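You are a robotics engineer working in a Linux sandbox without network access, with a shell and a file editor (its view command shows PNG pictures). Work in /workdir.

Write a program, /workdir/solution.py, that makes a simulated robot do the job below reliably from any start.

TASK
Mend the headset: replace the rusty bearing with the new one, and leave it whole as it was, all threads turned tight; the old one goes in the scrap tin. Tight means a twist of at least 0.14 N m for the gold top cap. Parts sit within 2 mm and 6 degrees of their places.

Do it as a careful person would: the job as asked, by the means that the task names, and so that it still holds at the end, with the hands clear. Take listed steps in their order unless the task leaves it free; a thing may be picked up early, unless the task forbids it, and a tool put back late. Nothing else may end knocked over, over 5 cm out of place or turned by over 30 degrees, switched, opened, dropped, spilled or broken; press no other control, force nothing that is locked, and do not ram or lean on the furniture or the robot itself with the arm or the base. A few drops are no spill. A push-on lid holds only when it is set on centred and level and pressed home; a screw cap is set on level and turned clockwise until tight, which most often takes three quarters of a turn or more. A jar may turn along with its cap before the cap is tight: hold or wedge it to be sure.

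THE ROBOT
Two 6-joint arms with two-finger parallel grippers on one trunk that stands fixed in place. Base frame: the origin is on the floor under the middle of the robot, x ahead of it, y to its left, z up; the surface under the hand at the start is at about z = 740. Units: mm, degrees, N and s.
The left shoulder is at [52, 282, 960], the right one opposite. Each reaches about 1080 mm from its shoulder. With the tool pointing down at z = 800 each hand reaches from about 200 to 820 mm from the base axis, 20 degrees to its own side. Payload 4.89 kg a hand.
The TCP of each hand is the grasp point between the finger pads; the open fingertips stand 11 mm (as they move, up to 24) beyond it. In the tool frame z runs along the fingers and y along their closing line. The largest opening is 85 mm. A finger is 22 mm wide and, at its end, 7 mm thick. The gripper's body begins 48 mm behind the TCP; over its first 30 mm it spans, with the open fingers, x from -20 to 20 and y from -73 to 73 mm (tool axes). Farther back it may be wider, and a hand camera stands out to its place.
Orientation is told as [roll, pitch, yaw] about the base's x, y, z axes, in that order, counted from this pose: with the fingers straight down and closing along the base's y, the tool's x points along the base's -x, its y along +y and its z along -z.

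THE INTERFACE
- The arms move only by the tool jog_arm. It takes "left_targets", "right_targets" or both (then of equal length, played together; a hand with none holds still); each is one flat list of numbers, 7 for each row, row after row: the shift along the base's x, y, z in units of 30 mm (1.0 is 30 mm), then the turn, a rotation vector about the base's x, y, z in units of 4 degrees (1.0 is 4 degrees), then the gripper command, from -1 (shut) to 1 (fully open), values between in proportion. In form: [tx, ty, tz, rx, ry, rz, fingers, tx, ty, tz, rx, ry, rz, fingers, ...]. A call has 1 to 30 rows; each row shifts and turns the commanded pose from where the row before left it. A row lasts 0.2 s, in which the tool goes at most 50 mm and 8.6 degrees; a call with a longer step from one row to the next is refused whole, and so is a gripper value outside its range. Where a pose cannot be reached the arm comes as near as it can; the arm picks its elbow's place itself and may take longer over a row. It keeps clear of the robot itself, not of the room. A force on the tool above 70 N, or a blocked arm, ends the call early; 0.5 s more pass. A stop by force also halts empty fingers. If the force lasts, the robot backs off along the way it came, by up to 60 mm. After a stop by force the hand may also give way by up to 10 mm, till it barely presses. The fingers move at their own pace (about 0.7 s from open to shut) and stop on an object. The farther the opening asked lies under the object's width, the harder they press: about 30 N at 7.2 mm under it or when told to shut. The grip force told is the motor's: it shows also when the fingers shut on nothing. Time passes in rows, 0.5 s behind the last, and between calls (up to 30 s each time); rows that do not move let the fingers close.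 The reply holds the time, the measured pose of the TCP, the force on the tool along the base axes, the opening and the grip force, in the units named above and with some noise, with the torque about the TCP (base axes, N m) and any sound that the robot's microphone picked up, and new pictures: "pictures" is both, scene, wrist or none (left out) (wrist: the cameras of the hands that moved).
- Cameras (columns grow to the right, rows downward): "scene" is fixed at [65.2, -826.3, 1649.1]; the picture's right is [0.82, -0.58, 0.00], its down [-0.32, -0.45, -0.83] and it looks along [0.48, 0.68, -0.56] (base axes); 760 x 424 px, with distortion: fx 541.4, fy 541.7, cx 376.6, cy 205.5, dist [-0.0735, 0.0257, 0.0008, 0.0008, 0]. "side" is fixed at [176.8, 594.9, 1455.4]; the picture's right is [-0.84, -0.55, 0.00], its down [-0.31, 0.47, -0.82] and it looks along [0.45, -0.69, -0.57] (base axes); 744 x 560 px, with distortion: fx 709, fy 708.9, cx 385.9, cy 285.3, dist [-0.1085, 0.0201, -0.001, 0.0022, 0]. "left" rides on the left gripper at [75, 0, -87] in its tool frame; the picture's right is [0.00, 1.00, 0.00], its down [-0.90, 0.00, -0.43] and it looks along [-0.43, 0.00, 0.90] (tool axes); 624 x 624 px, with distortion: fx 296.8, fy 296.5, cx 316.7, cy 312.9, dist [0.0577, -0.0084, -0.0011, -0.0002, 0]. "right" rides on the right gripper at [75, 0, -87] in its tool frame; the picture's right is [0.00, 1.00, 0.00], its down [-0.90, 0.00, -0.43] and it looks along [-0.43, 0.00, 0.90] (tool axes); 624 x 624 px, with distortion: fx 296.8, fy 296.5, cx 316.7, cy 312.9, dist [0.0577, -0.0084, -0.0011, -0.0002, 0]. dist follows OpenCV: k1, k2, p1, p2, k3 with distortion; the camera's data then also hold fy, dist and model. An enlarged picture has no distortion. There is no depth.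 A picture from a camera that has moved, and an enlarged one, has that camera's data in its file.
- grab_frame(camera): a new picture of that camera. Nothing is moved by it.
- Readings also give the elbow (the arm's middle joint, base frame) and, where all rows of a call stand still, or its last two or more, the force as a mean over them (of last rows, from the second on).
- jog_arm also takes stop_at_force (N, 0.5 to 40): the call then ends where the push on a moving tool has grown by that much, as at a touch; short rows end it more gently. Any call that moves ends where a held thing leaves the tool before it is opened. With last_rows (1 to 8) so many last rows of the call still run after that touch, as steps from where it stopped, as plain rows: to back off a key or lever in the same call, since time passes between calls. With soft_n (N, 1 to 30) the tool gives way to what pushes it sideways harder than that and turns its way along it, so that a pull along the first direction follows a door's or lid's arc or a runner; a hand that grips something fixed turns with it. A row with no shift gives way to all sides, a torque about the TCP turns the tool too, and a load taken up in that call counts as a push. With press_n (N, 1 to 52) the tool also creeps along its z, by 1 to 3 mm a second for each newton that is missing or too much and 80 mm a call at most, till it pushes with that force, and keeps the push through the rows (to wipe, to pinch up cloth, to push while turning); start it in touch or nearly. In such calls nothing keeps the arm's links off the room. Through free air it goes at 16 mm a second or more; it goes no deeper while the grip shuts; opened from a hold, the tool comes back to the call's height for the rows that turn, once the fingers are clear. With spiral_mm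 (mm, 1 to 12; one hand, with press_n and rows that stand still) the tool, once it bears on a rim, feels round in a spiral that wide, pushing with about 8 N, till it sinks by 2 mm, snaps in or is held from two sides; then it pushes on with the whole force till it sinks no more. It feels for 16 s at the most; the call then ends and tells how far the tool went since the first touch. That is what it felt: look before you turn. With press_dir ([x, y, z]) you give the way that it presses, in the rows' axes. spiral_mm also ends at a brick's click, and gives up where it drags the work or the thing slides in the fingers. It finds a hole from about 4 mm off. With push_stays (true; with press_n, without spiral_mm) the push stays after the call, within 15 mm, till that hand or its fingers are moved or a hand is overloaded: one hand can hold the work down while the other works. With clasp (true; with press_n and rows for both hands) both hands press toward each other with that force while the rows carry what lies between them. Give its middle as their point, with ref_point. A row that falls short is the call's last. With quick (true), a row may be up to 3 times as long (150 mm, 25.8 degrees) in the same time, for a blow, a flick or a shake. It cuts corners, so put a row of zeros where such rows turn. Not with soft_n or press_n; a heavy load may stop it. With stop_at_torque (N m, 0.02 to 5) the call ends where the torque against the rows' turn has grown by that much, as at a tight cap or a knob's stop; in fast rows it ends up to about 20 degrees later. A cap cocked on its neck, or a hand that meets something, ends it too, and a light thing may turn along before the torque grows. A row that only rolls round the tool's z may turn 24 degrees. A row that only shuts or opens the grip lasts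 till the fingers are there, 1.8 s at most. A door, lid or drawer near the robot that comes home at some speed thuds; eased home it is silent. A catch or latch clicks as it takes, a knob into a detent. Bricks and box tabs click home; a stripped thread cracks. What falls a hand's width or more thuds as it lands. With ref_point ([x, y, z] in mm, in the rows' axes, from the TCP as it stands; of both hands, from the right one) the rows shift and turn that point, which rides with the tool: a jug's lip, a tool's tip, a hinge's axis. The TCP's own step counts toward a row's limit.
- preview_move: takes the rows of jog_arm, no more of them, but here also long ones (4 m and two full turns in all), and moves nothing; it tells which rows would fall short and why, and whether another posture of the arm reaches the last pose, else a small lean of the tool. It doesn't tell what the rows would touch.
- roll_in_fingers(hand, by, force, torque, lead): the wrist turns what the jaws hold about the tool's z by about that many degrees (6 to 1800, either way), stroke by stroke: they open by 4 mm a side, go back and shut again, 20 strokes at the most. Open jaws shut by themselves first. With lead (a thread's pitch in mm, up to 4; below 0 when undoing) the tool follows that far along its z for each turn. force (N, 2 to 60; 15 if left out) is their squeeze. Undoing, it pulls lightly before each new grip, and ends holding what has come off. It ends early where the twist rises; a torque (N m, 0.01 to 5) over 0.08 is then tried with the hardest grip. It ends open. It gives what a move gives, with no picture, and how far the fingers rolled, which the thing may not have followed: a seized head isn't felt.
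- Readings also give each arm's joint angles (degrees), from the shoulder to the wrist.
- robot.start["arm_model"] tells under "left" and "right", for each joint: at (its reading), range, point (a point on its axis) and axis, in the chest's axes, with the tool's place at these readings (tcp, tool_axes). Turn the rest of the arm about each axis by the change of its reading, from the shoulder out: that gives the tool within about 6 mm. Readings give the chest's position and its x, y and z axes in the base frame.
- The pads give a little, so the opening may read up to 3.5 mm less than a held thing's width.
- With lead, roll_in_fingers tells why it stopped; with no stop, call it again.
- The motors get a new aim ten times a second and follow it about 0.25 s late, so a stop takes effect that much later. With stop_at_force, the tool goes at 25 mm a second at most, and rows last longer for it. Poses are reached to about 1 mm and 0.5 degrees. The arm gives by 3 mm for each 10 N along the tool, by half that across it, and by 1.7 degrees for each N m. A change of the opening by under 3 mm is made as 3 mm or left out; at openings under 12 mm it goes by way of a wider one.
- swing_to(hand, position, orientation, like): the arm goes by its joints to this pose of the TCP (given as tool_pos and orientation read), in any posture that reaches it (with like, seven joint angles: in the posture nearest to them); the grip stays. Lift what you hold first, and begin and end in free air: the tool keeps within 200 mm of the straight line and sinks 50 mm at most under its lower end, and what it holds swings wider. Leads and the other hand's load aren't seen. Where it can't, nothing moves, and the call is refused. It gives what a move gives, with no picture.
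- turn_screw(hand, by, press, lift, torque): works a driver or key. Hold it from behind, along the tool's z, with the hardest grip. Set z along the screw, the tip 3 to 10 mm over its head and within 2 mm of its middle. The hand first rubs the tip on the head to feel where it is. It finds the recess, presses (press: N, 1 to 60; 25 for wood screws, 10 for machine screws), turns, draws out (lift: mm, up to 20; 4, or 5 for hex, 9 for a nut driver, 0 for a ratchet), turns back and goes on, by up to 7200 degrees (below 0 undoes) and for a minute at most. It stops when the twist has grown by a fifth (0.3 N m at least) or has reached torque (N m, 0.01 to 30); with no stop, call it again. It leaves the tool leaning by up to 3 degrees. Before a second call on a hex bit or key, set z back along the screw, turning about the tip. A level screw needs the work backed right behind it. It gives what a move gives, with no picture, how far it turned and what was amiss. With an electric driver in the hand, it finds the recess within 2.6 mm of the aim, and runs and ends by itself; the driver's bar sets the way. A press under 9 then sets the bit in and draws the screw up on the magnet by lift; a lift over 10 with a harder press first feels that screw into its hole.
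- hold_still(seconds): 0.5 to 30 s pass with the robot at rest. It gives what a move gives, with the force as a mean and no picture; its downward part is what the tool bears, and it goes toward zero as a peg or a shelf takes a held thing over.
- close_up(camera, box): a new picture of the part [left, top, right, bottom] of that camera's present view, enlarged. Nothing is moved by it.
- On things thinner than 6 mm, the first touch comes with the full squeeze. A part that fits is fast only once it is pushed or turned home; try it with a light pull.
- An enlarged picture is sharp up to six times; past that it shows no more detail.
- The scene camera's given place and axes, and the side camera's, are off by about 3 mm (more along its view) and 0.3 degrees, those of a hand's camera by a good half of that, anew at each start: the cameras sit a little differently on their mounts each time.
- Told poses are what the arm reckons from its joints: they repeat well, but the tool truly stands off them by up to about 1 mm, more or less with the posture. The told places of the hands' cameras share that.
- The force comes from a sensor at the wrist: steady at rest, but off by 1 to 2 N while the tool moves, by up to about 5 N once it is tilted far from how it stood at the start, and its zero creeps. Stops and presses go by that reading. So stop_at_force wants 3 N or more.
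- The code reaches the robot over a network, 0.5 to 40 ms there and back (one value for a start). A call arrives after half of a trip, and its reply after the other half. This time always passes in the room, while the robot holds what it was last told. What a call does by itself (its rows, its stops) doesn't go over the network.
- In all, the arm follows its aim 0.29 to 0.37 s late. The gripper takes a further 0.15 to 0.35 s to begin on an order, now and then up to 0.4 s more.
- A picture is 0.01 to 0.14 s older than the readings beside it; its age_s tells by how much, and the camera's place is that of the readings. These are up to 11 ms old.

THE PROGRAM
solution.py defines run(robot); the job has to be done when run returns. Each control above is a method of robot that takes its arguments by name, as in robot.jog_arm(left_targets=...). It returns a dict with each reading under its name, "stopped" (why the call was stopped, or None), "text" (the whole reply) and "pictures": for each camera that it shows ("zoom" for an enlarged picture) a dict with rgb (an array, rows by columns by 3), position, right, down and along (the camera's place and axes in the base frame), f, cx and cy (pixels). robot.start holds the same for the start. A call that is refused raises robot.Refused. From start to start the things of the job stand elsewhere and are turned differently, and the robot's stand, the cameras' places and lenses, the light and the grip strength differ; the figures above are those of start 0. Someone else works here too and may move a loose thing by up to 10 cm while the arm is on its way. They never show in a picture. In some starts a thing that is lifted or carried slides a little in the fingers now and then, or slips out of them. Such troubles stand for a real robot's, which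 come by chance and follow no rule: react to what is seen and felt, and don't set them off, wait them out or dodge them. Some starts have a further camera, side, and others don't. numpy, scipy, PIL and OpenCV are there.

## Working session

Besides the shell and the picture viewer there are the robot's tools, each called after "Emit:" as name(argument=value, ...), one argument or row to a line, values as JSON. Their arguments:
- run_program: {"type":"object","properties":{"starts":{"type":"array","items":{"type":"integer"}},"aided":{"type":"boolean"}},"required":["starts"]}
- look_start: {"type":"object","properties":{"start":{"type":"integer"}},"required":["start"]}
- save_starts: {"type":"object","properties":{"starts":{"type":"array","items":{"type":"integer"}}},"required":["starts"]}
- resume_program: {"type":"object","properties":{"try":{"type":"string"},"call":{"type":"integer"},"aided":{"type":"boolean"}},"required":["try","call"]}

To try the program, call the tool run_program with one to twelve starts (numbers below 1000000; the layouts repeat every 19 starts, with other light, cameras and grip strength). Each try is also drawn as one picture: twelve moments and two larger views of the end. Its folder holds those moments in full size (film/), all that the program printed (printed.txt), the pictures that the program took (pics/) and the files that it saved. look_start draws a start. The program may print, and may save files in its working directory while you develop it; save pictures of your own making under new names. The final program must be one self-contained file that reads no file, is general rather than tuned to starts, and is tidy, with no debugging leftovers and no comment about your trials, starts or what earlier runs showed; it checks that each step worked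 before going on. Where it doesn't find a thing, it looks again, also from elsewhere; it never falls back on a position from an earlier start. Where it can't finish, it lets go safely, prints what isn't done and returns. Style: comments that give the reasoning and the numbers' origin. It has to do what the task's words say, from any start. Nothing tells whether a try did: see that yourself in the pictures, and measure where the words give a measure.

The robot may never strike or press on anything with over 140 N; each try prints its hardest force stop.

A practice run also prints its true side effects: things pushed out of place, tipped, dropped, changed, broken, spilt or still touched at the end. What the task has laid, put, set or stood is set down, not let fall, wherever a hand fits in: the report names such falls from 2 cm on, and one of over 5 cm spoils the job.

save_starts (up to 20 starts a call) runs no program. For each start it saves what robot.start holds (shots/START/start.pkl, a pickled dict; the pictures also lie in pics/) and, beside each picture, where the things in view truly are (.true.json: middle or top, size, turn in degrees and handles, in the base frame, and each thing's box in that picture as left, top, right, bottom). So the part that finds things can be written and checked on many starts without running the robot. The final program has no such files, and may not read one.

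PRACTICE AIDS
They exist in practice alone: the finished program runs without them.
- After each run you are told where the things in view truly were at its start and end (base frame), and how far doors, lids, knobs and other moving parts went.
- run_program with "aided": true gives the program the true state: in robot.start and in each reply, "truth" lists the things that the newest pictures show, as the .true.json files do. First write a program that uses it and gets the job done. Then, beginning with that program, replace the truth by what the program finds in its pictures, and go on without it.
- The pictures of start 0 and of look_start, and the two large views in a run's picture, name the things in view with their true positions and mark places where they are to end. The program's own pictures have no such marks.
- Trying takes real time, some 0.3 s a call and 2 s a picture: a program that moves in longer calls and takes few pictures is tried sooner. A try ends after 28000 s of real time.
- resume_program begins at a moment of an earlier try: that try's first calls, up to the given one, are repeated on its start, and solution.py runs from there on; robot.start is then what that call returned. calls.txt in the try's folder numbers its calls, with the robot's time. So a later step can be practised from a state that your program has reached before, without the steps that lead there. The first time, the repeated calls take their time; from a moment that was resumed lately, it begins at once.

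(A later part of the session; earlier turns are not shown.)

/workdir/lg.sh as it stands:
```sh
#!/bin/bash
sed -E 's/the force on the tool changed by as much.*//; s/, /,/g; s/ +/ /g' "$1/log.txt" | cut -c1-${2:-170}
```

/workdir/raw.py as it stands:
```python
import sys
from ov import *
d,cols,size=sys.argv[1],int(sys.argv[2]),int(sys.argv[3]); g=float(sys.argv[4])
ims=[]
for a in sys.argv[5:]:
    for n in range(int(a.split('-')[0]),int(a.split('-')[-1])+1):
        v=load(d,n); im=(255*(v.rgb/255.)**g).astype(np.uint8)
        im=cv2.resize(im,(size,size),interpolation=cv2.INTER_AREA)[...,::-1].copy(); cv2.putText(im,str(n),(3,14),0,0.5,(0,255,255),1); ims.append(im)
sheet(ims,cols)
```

```bash
cd /workdir && grep -n "STOP" runs/017_start20/log.txt | cut -c1-260 | grep -v "changed by as much" ; ./lg.sh runs/017_start20 200 | grep -v ' \. [lr] ' | sed -n 1,220p | grep -v plan_
```

```text
422: 376.8 c245      . r 1  [736.7, -83.8, 766.3] [0.0, 0.1, 0.3] F [-0.4, 0.6, 3.0] Tz -0.01 w 34.7 j6 15.9 STOP stopped in row 1 (right hand): the force on the tool passed its limit at 70 N (the readings are from after the stop); the commanded pose is now th
423: 377.7 c246      . r 4  [736.9, -83.4, 791.2] [0.0, 0.1, 0.3] F [0.4, 0.1, -0.5] Tz -0.02 w 34.4 j6 15.9 STOP stopped in row 3 (right hand): the held thing left the tool; the commanded pose is now the measured one
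491: 478.7 c292       . r 28 {'stop_at_torque': 0.1} [905.0, -175.1, 949.6] [0.1, 0.1, 5.3] F [-0.6, 1.0, 0.2] Tz -0.17 w 34.7 j6 2.1 STOP stopped in row 16 (right hand): the torque grew by the amount asked; the commanded pose is now the measured one
 0.0 c0 > find_headset
 6.6 c6 < find_headset foot [ 906.1 -176.3 740. ] heading 0.0 
 6.6 c6 > survey
 12.3 c10 > find_spots view7
 12.3 c10 < find_spots 25 [-106 106] [-130 75] [-145 39] [-150 0] [-145 -39] [-130 -75] [-106 -106] [-95 165] [-134 134] [-165 95] [-184 49] [-190 0] [-184 -49] [-165 -95] [-134 -134] [ -95 -165] [-11
 12.3 c10 > find_tin [ 900.8 -176.7 740. ]
 14.5 c12 > see_tin [ 897.1 -384.4 754. ]
 14.5 c13 < see_tin True v9 a0.97 <[ 896.3 -380.5 740. ] yaw19.4 tilt0.0> [([895.0,-381.0,744.0],19.0),([895.0,-381.0,754.0],19.0)]
 14.5 c13 < find_tin 
 14.5 c13 > find new bearing [ 900.8 -176.7 740. ]
 15.8 c15 > recognise new bearing [ 891.4 -292.1 748. ]
 15.8 c16 < recognise (<[ 888.9 -288.1 758.3] yaw0.0 tilt0.0> 0.95) v11 TRUE [ 888. -287. 762.] yaw0.0 tilt0
 15.8 c16 < find <[ 888.9 -288.1 758.3] yaw0.0 tilt0.0> 
 17.7 c17 < survey foot [ 900.8 -176.7 740. ] heading 0.1 right
 17.7 c17 > gauge_headset
 23.9 c23 > feel_cap
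 29.6 c28 < feel_cap 5.10 
 34.5 c32 < gauge_headset foot [ 905.2 -174.8 739.9] heading 0.1 right
 34.5 c32 > carry gold top cap lay_aside
 34.5 c32 > take_off gold top cap
 34.5 c32 > unscrew
 44.1 c38 > cap_is_caught
 45.9 c40 < cap_is_caught True 
 58.2 c46 > cap_is_caught
 60.0 c48 < cap_is_caught True 
 72.3 c54 > cap_is_caught
 74.1 c56 < cap_is_caught True 
 86.4 c62 > cap_is_caught
 88.2 c64 < cap_is_caught True 
 100.6 c70 > cap_is_caught
 102.3 c72 < cap_is_caught False 
 102.3 c72 < unscrew 
 103.2 c73 < take_off 
 103.2 c73 > check_grip gold top cap
 103.2 c74 < check_grip True v14 a1.00 grip <[ 0.5 -0. -22.1] yaw0.0 tilt1.1> abs <[ 904.8 -175.1 938.7] yaw172.3 tilt1.2> TRUE [ 905. -175. 939.] yaw210.0 tilt0
 103.2 c74 > lay_aside gold top cap
 103.2 c74 > set_down gold top cap <[794.3 -70.6 771.8] yaw0.1 tilt0.0> 44.70
 116.7 c79 < set_down True 
 116.7 c79 < lay_aside True 
 116.7 c79 < carry 
 116.7 c79 > carry stem lay_aside
 116.7 c79 > take_off stem
 125.5 c85 < take_off 
 125.5 c85 > check_grip stem
 125.5 c86 < check_grip True v15 a0.97 grip <[ 0.7 0. -8.9] yaw1.2 tilt1.0> abs <[ 905.8 -174.6 947.9] yaw1.0 tilt1.1> TRUE [ 905. -174.4 948. ] yaw1.0 tilt1
 125.5 c86 > lay_aside stem
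 125.5 c86 > set_down stem <[ 750.2 -176.7 769.1] yaw0.1 tilt0.0> 46.90
 135.4 c91 < set_down True 
 135.4 c91 < lay_aside True 
 135.4 c91 < carry 
 135.4 c91 > carry red sleeve lay_aside
 135.4 c91 > take_off red sleeve
 144.7 c97 < take_off 
 144.7 c97 > check_grip red sleeve
 144.7 c98 < check_grip True v16 a0.88 grip <[ 0.2 0. -27. ] yaw0.0 tilt2.2> abs <[ 905.5 -175.1 925.6] yaw-0.2 tilt2.0> TRUE [ 905. -175. 926.] yaw0.0 tilt1
 144.7 c98 > lay_aside red sleeve
 144.7 c98 > set_down red sleeve <[ 794.6 -282.7 775.1] yaw0.1 tilt0.0> 44.40
 154.6 c103 < set_down True 
 154.6 c103 < lay_aside True 
 154.6 c103 < carry 
 154.6 c103 > carry bearing cover lay_aside
 154.6 c103 > take_off bearing cover
 164.3 c109 < take_off 
 164.3 c109 > check_grip bearing cover
 164.3 c110 < check_grip True v17 a0.78 grip <[ 1.3 0. -18. ] yaw0.0 tilt1.2> abs <[ 906.5 -174.7 931.5] yaw-0.2 tilt1.0> TRUE [ 905. -175. 934.] yaw0.0 tilt0
 164.3 c110 > lay_aside bearing cover
 164.3 c110 > set_down bearing cover <[700.3 -61.7 764. ] yaw0.1 tilt0.0> 55.60
 174.9 c115 < set_down True 
 174.9 c115 < lay_aside True 
 174.9 c115 < carry 
 174.9 c115 > carry rusty bearing scrap
 174.9 c115 > take_off rusty bearing
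 190.3 c124 < take_off 
 190.3 c124 > check_grip rusty bearing
 190.3 c125 < check_grip True v18 a0.96 grip <[ 0.4 0. -22.5] yaw0.0 tilt2.8> abs <[ 905.6 -174.3 931.2] yaw-0.2 tilt2.7> TRUE [ 905. -175. 932.] yaw0.0 tilt0
 190.3 c125 > scrap rusty bearing
 192.9 c126 > see_tin [ 896.3 -380.5 740. ]
 192.9 c127 < see_tin True v19 a0.88 <[ 895.2 -381.4 739.9] yaw19.8 tilt0.0> [([895.0,-381.0,744.0],19.0),([895.0,-381.0,754.0],19.0)]
 192.9 c127 > set_down rusty bearing <[ 896. -380.2 771.5] yaw-44.9 tilt0.0> 46
 201.4 c132 < set_down True 
 202.7 c133 > see_tin [ 896.3 -380.5 740. ]
 202.7 c134 < see_tin True v20 a0.86 <[ 895.3 -381.8 739.9] yaw19.3 tilt0.0> [([895.0,-381.0,744.0],19.0),([895.0,-381.0,754.0],19.0)]
 202.7 c134 < scrap True 
 202.7 c134 < carry 
 202.7 c134 > carry new bearing slide_on
 202.7 c134 > pick_up new bearing
 202.7 c134 > locate new bearing
 207.1 c136 > recognise new bearing [ 888.9 -288.1 762.3]
 207.1 c137 < recognise (<[ 888.5 -286.8 761.7] yaw-2.2 tilt0.0> 0.94) v21 TRUE [ 888. -287. 762.] yaw0.0 tilt0
 207.1 c137 < locate <[ 888.5 -286.8 761.7] yaw-2.2 tilt0.0> 
 217.1 c142 < pick_up 
 217.1 c142 > check_grip new bearing
 217.1 c143 < check_grip True v22 a0.94 grip <[ -1. 0. -13.9] yaw-2.4 tilt0.1> abs <[ 887.6 -286.6 806.3] yaw-2.2 tilt0.1> TRUE [ 888. -287. 806.] yaw0.0 tilt0
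 217.1 c143 > slide_on new bearing
 217.1 c143 > bring_over new bearing
 219.3 c144 > check_grip new bearing
 219.3 c145 < check_grip True v23 a0.92 grip <[ -0.8 0. -14.2] yaw-2.4 tilt0.3> abs <[ 904.7 -234.6 933.7] yaw-2.2 tilt0.2> TRUE [ 905. -235. 934.] yaw0.0 tilt0
 220.5 c146 < bring_over <[ 906. -174.8 943.1] yaw0.1 tilt0.0> 
 229.4 c150 > press_stack 119
 234.8 c154 < press_stack 119.64 
 234.8 c154 < slide_on True 
 234.8 c154 < carry 
 234.8 c154 > carry bearing cover slide_on
 234.8 c154 > pick_up bearing cover
 234.8 c154 > locate bearing cover
 239.4 c156 > recognise bearing cover [701.7 -61.8 746.8]
 239.4 c157 < recognise (<[700.5 -61.5 745.6] yaw0.4 tilt0.0> 0.97) v24 TRUE [700. -62. 746.] yaw0.0 tilt0
 239.4 c157 < locate <[700.5 -61.5 745.6] yaw0.4 tilt0.0> 
 248.9 c162 < pick_up 
 248.9 c162 > check_grip bearing cover
 248.9 c163 < check_grip True v25 a0.98 grip <[ -0. 0. -17.4] yaw0.3 tilt0.8> abs <[700.1 -61.8 790.9] yaw0.4 tilt0.8> TRUE [700. -62. 791.] yaw0.0 tilt0
 248.9 c163 > slide_on bearing cover
 248.9 c163 > bring_over bearing cover
 252.1 c164 > check_grip bearing cover
 252.1 c165 < check_grip True v26 a0.97 grip <[ -0.4 0. -16.7] yaw0.3 tilt0.5> abs <[ 905. -234.6 936.6] yaw0.4 tilt0.4> TRUE [ 905. -235. 936.] yaw0.0 tilt0
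 253.3 c166 < bring_over <[ 905.5 -174.8 947.3] yaw0.1 tilt0.0> 
 262.5 c170 > press_stack 128.00
 268.6 c175 < press_stack 128.83 
 268.6 c175 < slide_on True 
 268.6 c175 < carry 
 268.6 c175 > carry red sleeve slide_on
 268.6 c175 > pick_up red sleeve
 268.6 c175 > locate red sleeve
 272.6 c177 > recognise red sleeve [ 795. -282.8 747.2]
 272.6 c178 < recognise (<[ 794.4 -282.7 747.4] yaw-0.6 tilt0.0> 0.95) v27 TRUE [ 794. -283. 747.] yaw0.0 tilt0
 272.6 c178 < locate <[ 794.4 -282.7 747.4] yaw-0.6 tilt0.0> 
 283.4 c183 < pick_up 
 283.4 c183 > check_grip red sleeve
 283.4 c184 < check_grip True v28 a0.99 grip <[ -0.3 0. -17.8] yaw-0.7 tilt0.3> abs <[ 794.1 -282.8 792.3] yaw-0.6 tilt0.4> TRUE [ 794. -283. 793.] yaw0.0 tilt0
 283.4 c184 > slide_on red sleeve
 283.4 c184 > bring_over red sleeve
 286.0 c185 > check_grip red sleeve
 286.0 c186 < check_grip True v29 a0.98 grip <[ -0.3 0. -17.8] yaw-0.7 tilt0.2> abs <[ 905.6 -234.6 937. ] yaw-0.6 tilt0.3> TRUE [ 905. -235. 937.] yaw0.0 tilt0
 287.2 c187 < bring_over <[ 905.5 -174.8 950.2] yaw0.1 tilt0.0> 
 296.1 c191 > press_stack 143.00
 301.4 c195 < press_stack 143.66 
 301.4 c195 < slide_on True 
 301.4 c195 < carry 
 301.4 c195 > carry stem slide_on
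 301.4 c195 > pick_up stem
 301.4 c195 > locate stem
 305.3 c197 > recognise stem [ 720.4 -177.7 760.1]
 305.3 c198 < recognise (<[ 751.7 -177. 759.9] yaw1.0 tilt0.0> 0.96) v30 TRUE [ 751. -177.4 760. ] yaw1.0 tilt0
 305.3 c198 < locate <[ 751.7 -177. 759.9] yaw1.0 tilt0.0> 
 316.1 c203 < pick_up 
 316.1 c203 > check_grip stem
 316.1 c204 < check_grip True v31 a0.94 grip <[-0.3 -0. -9.6] yaw0.1 tilt0.9> abs <[ 751.3 -176.9 804.2] yaw1.3 tilt1.0> TRUE [ 751. -177.4 805. ] yaw1.0 tilt0
 316.1 c204 > slide_on stem
 316.1 c204 > bring_over stem
 319.0 c205 > check_grip stem
 319.0 c206 < check_grip True v32 a0.93 grip <[-0. -0. -8.8] yaw0.1 tilt0.9> abs <[ 905.8 -234.8 949.8] yaw0.4 tilt1.2> TRUE [ 906. -235. 950.] yaw0.0 tilt0
 320.3 c207 < bring_over <[ 905.2 -174.8 953.7] yaw0.0 tilt0.0> 
 329.1 c211 > press_stack 183
 335.1 c216 < press_stack 183.90 
 335.1 c216 > align_stem
 335.1 c216 > stem_error
 337.6 c219 < stem_error 0.42 v33 TRUE [ 905. -175. 903.] yaw0.0 tilt1
 337.6 c219 < align_stem True 
 337.6 c219 < slide_on True 
 337.6 c219 < carry 
 337.6 c219 > carry gold top cap screw_on
 337.6 c219 > pick_up gold top cap
 337.6 c219 > locate gold top cap
 341.6 c221 > recognise gold top cap [795.8 -71.7 753.4]
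 341.6 c222 < recognise (<[796.1 -71.6 749.6] yaw-1.3 tilt0.0> 0.99) v34 TRUE [796. -72. 750.] yaw42.0 tilt0
 341.6 c222 < locate <[796.1 -71.6 749.6] yaw-1.3 tilt0.0> 
 349.9 c226 < pick_up RAISED Slipped()
 349.9 c226 > recover gold top cap
 353.9 c229 > find gold top cap [795.8 -71.4 770.7]
 356.2 c231 > recognise gold top cap [743.8 -85.4 759.3]
 356.2 c232 < recognise (<[751.8 -87.8 678. ] yaw80.0 tilt90.0> 0.00) v36 TRUE [737. -84. 741.] yaw42.0 tilt0
 359.1 c234 > recognise gold top cap [741.8 -93.4 759.3]
 359.1 c235 < recognise (<[775.9 -6.4 510.9] yaw148.7 tilt80.7> 0.00) v38 TRUE [737. -84. 741.] yaw42.0 tilt0
 363.0 c237 > recognise gold top cap [737.8 -79.4 759.3]
 363.0 c238 < recognise (<[737.3 -82.6 746. ] yaw1.0 tilt0.0> 0.87) v40 TRUE [737. -84. 741.] yaw42.0 tilt0
 363.0 c238 < find <[737.3 -82.6 746. ] yaw1.0 tilt0.0> 
 363.0 c238 < recover 
 363.0 c238 > pick_up gold top cap
 363.0 c238 > locate gold top cap
 369.0 c240 > recognise gold top cap [737.3 -82.6 750.2]
 369.0 c241 < recognise (<[736.3 -83.6 743. ] yaw-2.1 tilt0.0> 0.99) v41 TRUE [737. -84. 741.] yaw42.0 tilt0
 369.0 c241 < locate <[736.3 -83.6 743. ] yaw-2.1 tilt0.0> 
 377.7 c246 < pick_up RAISED Slipped()
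 377.7 c246 > recover gold top cap
 382.0 c249 > find gold top cap [736.9 -83.4 791.2]
 384.1 c251 > recognise gold top cap [736.9 -85.4 759.3]
```

```bash
cd /workdir && ./lg.sh runs/017_start20 260 | awk '$1>337 && $1<425' | grep -v plan_; python3 raw.py runs/017_start20 3 420 1.0 34 35 36 40 41 43
```

```text
 337.6 c218 . r 1 [905.4,-174.8,974.1] [0.1,0.1,-0.3] F [0.2,0.4,-0.3] Tz -0.02 w 84.9 j6 7.6 
 337.6 c219 < stem_error 0.42 v33 TRUE [ 905. -175. 903.] yaw0.0 tilt1
 337.6 c219 < align_stem True 
 337.6 c219 < slide_on True 
 337.6 c219 < carry 
 337.6 c219 > carry gold top cap screw_on
 337.6 c219 > pick_up gold top cap
 337.6 c219 > locate gold top cap
 339.3 c220 . r 1 [905.3,-174.8,973.9] [-0.3,0.4,-0.3] F [0.1,0.9,-0.4] Tz -0.01 w 48.0 j6 7.8 
 341.6 c221 . r 8 [794.4,-71.5,815.5] [-0.2,-0.8,0.3] F [-0.2,0.5,0.8] Tz 0.01 w 48.0 j6 15.7 
 341.6 c221 > recognise gold top cap [795.8 -71.7 753.4]
 341.6 c222 < recognise (<[796.1 -71.6 749.6] yaw-1.3 tilt0.0> 0.99) v34 TRUE [796. -72. 750.] yaw42.0 tilt0
 341.6 c222 < locate <[796.1 -71.6 749.6] yaw-1.3 tilt0.0> 
 344.0 c223 . r 1 [795.5,-72.1,816.0] [-0.1,0.3,0.3] F [0.0,0.2,0.3] Tz -0.01 w 48.0 j6 15.6 
 345.3 c224 . r 3 {'stop_at_force': 8} [796.0,-71.4,798.5] [-0.1,0.3,0.3] F [-0.4,-0.2,0.2] Tz 0.0 w 48.0 j6 15.6 
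 348.0 c225 . r 10 {'stop_at_force': 5} [795.8,-71.4,770.7] [-0.1,0.3,0.3] F [0.3,0.6,0.5] Tz 0.0 w 48.0 j6 15.6 
 349.9 c226 . r 1 [795.8,-71.4,770.7] [-0.1,0.3,0.3] F [0.5,0.8,0.6] Tz 0.0 w 0.0 j6 15.6 
 349.9 c226 < pick_up RAISED Slipped()
 349.9 c226 > recover gold top cap
 351.4 c227 . r 1 [795.8,-71.4,770.7] [-0.1,0.3,0.3] F [0.3,0.8,0.5] Tz 0.0 w 41.5 j6 15.6 
 352.3 c228 . r 1 [795.5,-71.5,784.9] [-0.1,0.3,0.3] F [0.1,0.1,0.1] Tz -0.01 w 41.5 j6 15.6 
 353.9 c229 . r 5 [795.5,-71.5,785.0] [-0.1,0.3,0.3] F [0.1,0.3,-0.3] Tz -0.01 w 41.5 j6 15.6 
 353.9 c229 > find gold top cap [795.8 -71.4 770.7]
 356.2 c230 . r 8 [776.6,-71.5,1050.2] [-0.1,0.2,0.3] F [-0.3,0.5,0.0] Tz -0.02 w 41.5 j6 16.0 
 356.2 c231 > recognise gold top cap [743.8 -85.4 759.3]
 356.2 c232 < recognise (<[751.8 -87.8 678. ] yaw80.0 tilt90.0> 0.00) v36 TRUE [737. -84. 741.] yaw42.0 tilt0
 359.1 c233 . r 4 [775.6,-211.1,1050.1] [0.0,0.3,0.3] F [-0.1,0.5,0.0] Tz -0.01 w 41.5 j6 5.6 
 359.1 c234 > recognise gold top cap [741.8 -93.4 759.3]
 359.1 c235 < recognise (<[775.9 -6.4 510.9] yaw148.7 tilt80.7> 0.00) v38 TRUE [737. -84. 741.] yaw42.0 tilt0
 363.0 c236 . r 7 [767.1,63.4,1050.1] [-0.1,0.1,0.3] F [-0.3,0.5,-0.1] Tz 0.0 w 41.5 j6 25.1 
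 363.0 c237 > recognise gold top cap [737.8 -79.4 759.3]
 363.0 c238 < recognise (<[737.3 -82.6 746. ] yaw1.0 tilt0.0> 0.87) v40 TRUE [737. -84. 741.] yaw42.0 tilt0
 363.0 c238 < find <[737.3 -82.6 746. ] yaw1.0 tilt0.0> 
 363.0 c238 < recover 
 363.0 c238 > pick_up gold top cap
 363.0 c238 > locate gold top cap
 366.4 c239 . r 1 [767.1,63.2,1049.9] [-0.1,0.1,0.3] F [0.1,0.7,0.3] Tz 0.01 w 48.4 j6 25.0 
 369.0 c240 . r 9 [737.4,-82.7,812.5] [-0.1,0.2,0.3] F [-0.1,0.4,0.4] Tz 0.0 w 48.4 j6 16.0 
 369.0 c240 > recognise gold top cap [737.3 -82.6 750.2]
 369.0 c241 < recognise (<[736.3 -83.6 743. ] yaw-2.1 tilt0.0> 0.99) v41 TRUE [737. -84. 741.] yaw42.0 tilt0
 369.0 c241 < locate <[736.3 -83.6 743. ] yaw-2.1 tilt0.0> 
 371.7 c242 . r 1 [736.7,-83.9,809.4] [-0.1,0.1,0.3] F [0.0,0.4,0.3] Tz 0.0 w 48.4 j6 15.9 
 373.1 c243 . r 3 {'stop_at_force': 8} [736.0,-84.1,792.7] [-0.1,0.1,0.3] F [0.4,0.1,0.4] Tz 0.0 w 48.4 j6 15.9 
 375.8 c244 . r 10 {'stop_at_force': 5} [736.5,-83.8,764.9] [-0.1,0.1,0.3] F [0.3,0.7,0.4] Tz -0.01 w 48.4 j6 15.9 
 376.8 c245 . r 1 [736.7,-83.8,766.3] [0.0,0.1,0.3] F [-0.4,0.6,3.0] Tz -0.01 w 34.7 j6 15.9 STOP stopped in row 1 (right hand): the force on the tool passed its limit at 70 N (the readings are from after the stop); the commanded pose is now the measured one
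 377.7 c246 . r 4 [736.9,-83.4,791.2] [0.0,0.1,0.3] F [0.4,0.1,-0.5] Tz -0.02 w 34.4 j6 15.9 STOP stopped in row 3 (right hand): the held thing left the tool; the commanded pose is now the measured one
 377.7 c246 < pick_up RAISED Slipped()
 377.7 c246 > recover gold top cap
 379.5 c247 . r 1 [737.2,-83.4,791.4] [0.0,0.2,0.3] F [0.4,0.2,-0.3] Tz -0.03 w 41.2 j6 15.9 
 380.3 c248 . r 1 [736.7,-83.6,806.2] [0.0,0.2,0.3] F [0.3,0.0,0.3] Tz -0.02 w 41.2 j6 15.9 
 382.0 c249 . r 5 [736.8,-83.6,806.3] [0.0,0.2,0.3] F [0.1,0.4,-0.1] Tz -0.02 w 41.2 j6 15.9 
 382.0 c249 > find gold top cap [736.9 -83.4 791.2]
 384.1 c250 . r 7 [716.7,-83.4,1050.2] [0.0,0.1,0.3] F [0.3,-0.1,-0.1] Tz -0.03 w 41.2 j6 16.4 
 384.1 c251 > recognise gold top cap [736.9 -85.4 759.3]
 384.1 c252 < recognise (<[738. -84.3 753.2] yaw-2.0 tilt0.0> 0.99) v43 TRUE [738. -84. 750.] yaw46.0 tilt0
 384.1 c252 < find <[738. -84.3 753.2] yaw-2.0 tilt0.0> 
 384.1 c252 < recover 
 384.1 c252 > pick_up gold top cap
 384.1 c252 > locate gold top cap
 386.6 c253 . r 1 [716.7,-83.3,1049.9] [0.0,0.2,0.3] F [0.2,0.4,-0.1] Tz -0.03 w 48.4 j6 16.4 
 388.7 c254 . r 7 [738.3,-84.3,819.8] [0.0,0.2,0.3] F [0.0,0.3,0.4] Tz 0.0 w 48.0 j6 15.8 
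 388.7 c254 > recognise gold top cap [738. -84.3 757.5]
 388.7 c255 < recognise (<[737.9 -83.9 749.6] yaw2.5 tilt0.0> 0.99) v44 TRUE [738. -84. 750.] yaw46.0 tilt0
 388.7 c255 < locate <[737.9 -83.9 749.6] yaw2.5 tilt0.0> 
 391.4 c256 . r 1 [737.4,-84.0,815.5] [0.0,0.2,0.3] F [0.5,0.5,0.2] Tz 0.0 w 48.0 j6 15.9 
 392.8 c257 . r 3 {'stop_at_force': 8} [738.2,-84.5,798.8] [0.0,0.2,0.3] F [0.1,0.2,0.2] Tz -0.01 w 48.0 j6 15.8 
 395.5 c258 . r 10 {'stop_at_force': 5} [737.8,-84.6,771.0] [0.0,0.2,0.3] F [0.2,0.4,0.5] Tz 0.0 w 48.0 j6 15.8 
 397.6 c259 . r 1 [737.7,-84.6,770.9] [0.0,0.2,0.3] F [0.3,0.3,0.6] Tz 0.0 w 34.1 j6 15.8 
 399.1 c260 . r 4 [737.8,-83.8,815.2] [0.0,0.2,0.3] F [0.2,0.6,-0.1] Tz -0.03 w 34.1 j6 15.9 
 399.1 c260 < pick_up 
 399.1 c260 > check_grip gold top cap
 399.1 c261 < check_grip True v45 a1.00 grip <[ 0.1 -0. -21.1] yaw2.2 tilt0.4> abs <[737.9 -83.8 794.1] yaw2.5 tilt0.6> TRUE [738. -84. 794.] yaw46.0 tilt1
 399.1 c261 > screw_on gold top cap
 399.1 c261 > bring_over gold top cap
 402.1 c262 . r 11 [905.3,-234.9,962.7] [0.0,0.2,0.3] F [0.0,0.5,-0.4] Tz -0.01 w 34.1 j6 3.1 
 402.1 c262 > check_grip gold top cap
 402.1 c263 < check_grip True v46 a1.00 grip <[ 1.4 0. -23.1] yaw2.2 tilt1.6> abs <[ 906.6 -234.9 939.6] yaw2.5 tilt1.4> TRUE [ 905. -235. 942.] yaw46.0 tilt1
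 403.4 c264 . r 2 [903.9,-174.5,960.4] [0.0,0.2,0.3] F [0.4,0.5,-0.1] Tz -0.01 w 34.1 j6 7.1 
 403.4 c264 < bring_over <[ 903.8 -174.8 960.7] yaw0.1 tilt0.0> 
 405.9 c265 . r 8 [904.1,-174.9,960.6] [-0.1,0.1,172.3] F [0.0,0.4,-0.9] Tz -0.01 w 34.1 j6 -164.9 
 406.8 c266 . r 1 [906.3,-174.9,960.6] [-0.1,0.1,172.3] F [0.1,0.6,-0.4] Tz -0.02 w 34.1 j6 -164.9 
 407.6 c267 . r 1 {'stop_at_force': 8} [906.4,-175.0,957.4] [-0.1,0.1,172.3] F [0.4,0.3,0.0] Tz -0.01 w 34.1 j6 -164.9 
 409.4 c268 . r 7 {'stop_at_force': 4} [905.8,-174.8,951.1] [0.0,-0.1,172.3] F [-0.5,0.1,-0.4] Tz -0.02 w 34.1 j6 -164.9 STOP stopped in row 6 (right hand): 
 410.3 c269 . r 1 [905.9,-174.9,951.0] [-0.1,-0.2,172.3] F [-2.9,0.9,-0.3] Tz -0.02 w 34.1 j6 -164.9 
 410.3 c269 > tighten
 419.0 c270 . r 28 {'stop_at_torque': 0.1} [905.4,-174.9,948.8] [-0.2,-0.2,-157.2] F [-5.6,-2.1,-3.2] Tz 0.02 w 34.1 j6 164.6 
 419.0 c270 > cap_is_caught
 419.8 c271 . r 1 [905.5,-174.9,948.8] [-0.2,-0.3,-157.3] F [-5.8,-1.1,-9.3] Tz 0.02 w 34.1 j6 164.7 
 420.7 c272 . r 1 [905.5,-174.9,948.8] [-0.1,-0.3,-157.3] F [-4.5,-0.6,-2.5] Tz -0.01 w 34.1 j6 164.7 
 420.7 c272 < cap_is_caught True 
 422.4 c273 . r 1 [905.5,-174.9,948.9] [-0.1,-0.3,-157.3] F [0.2,1.0,0.6] Tz -0.01 w 44.0 j6 164.7 
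```

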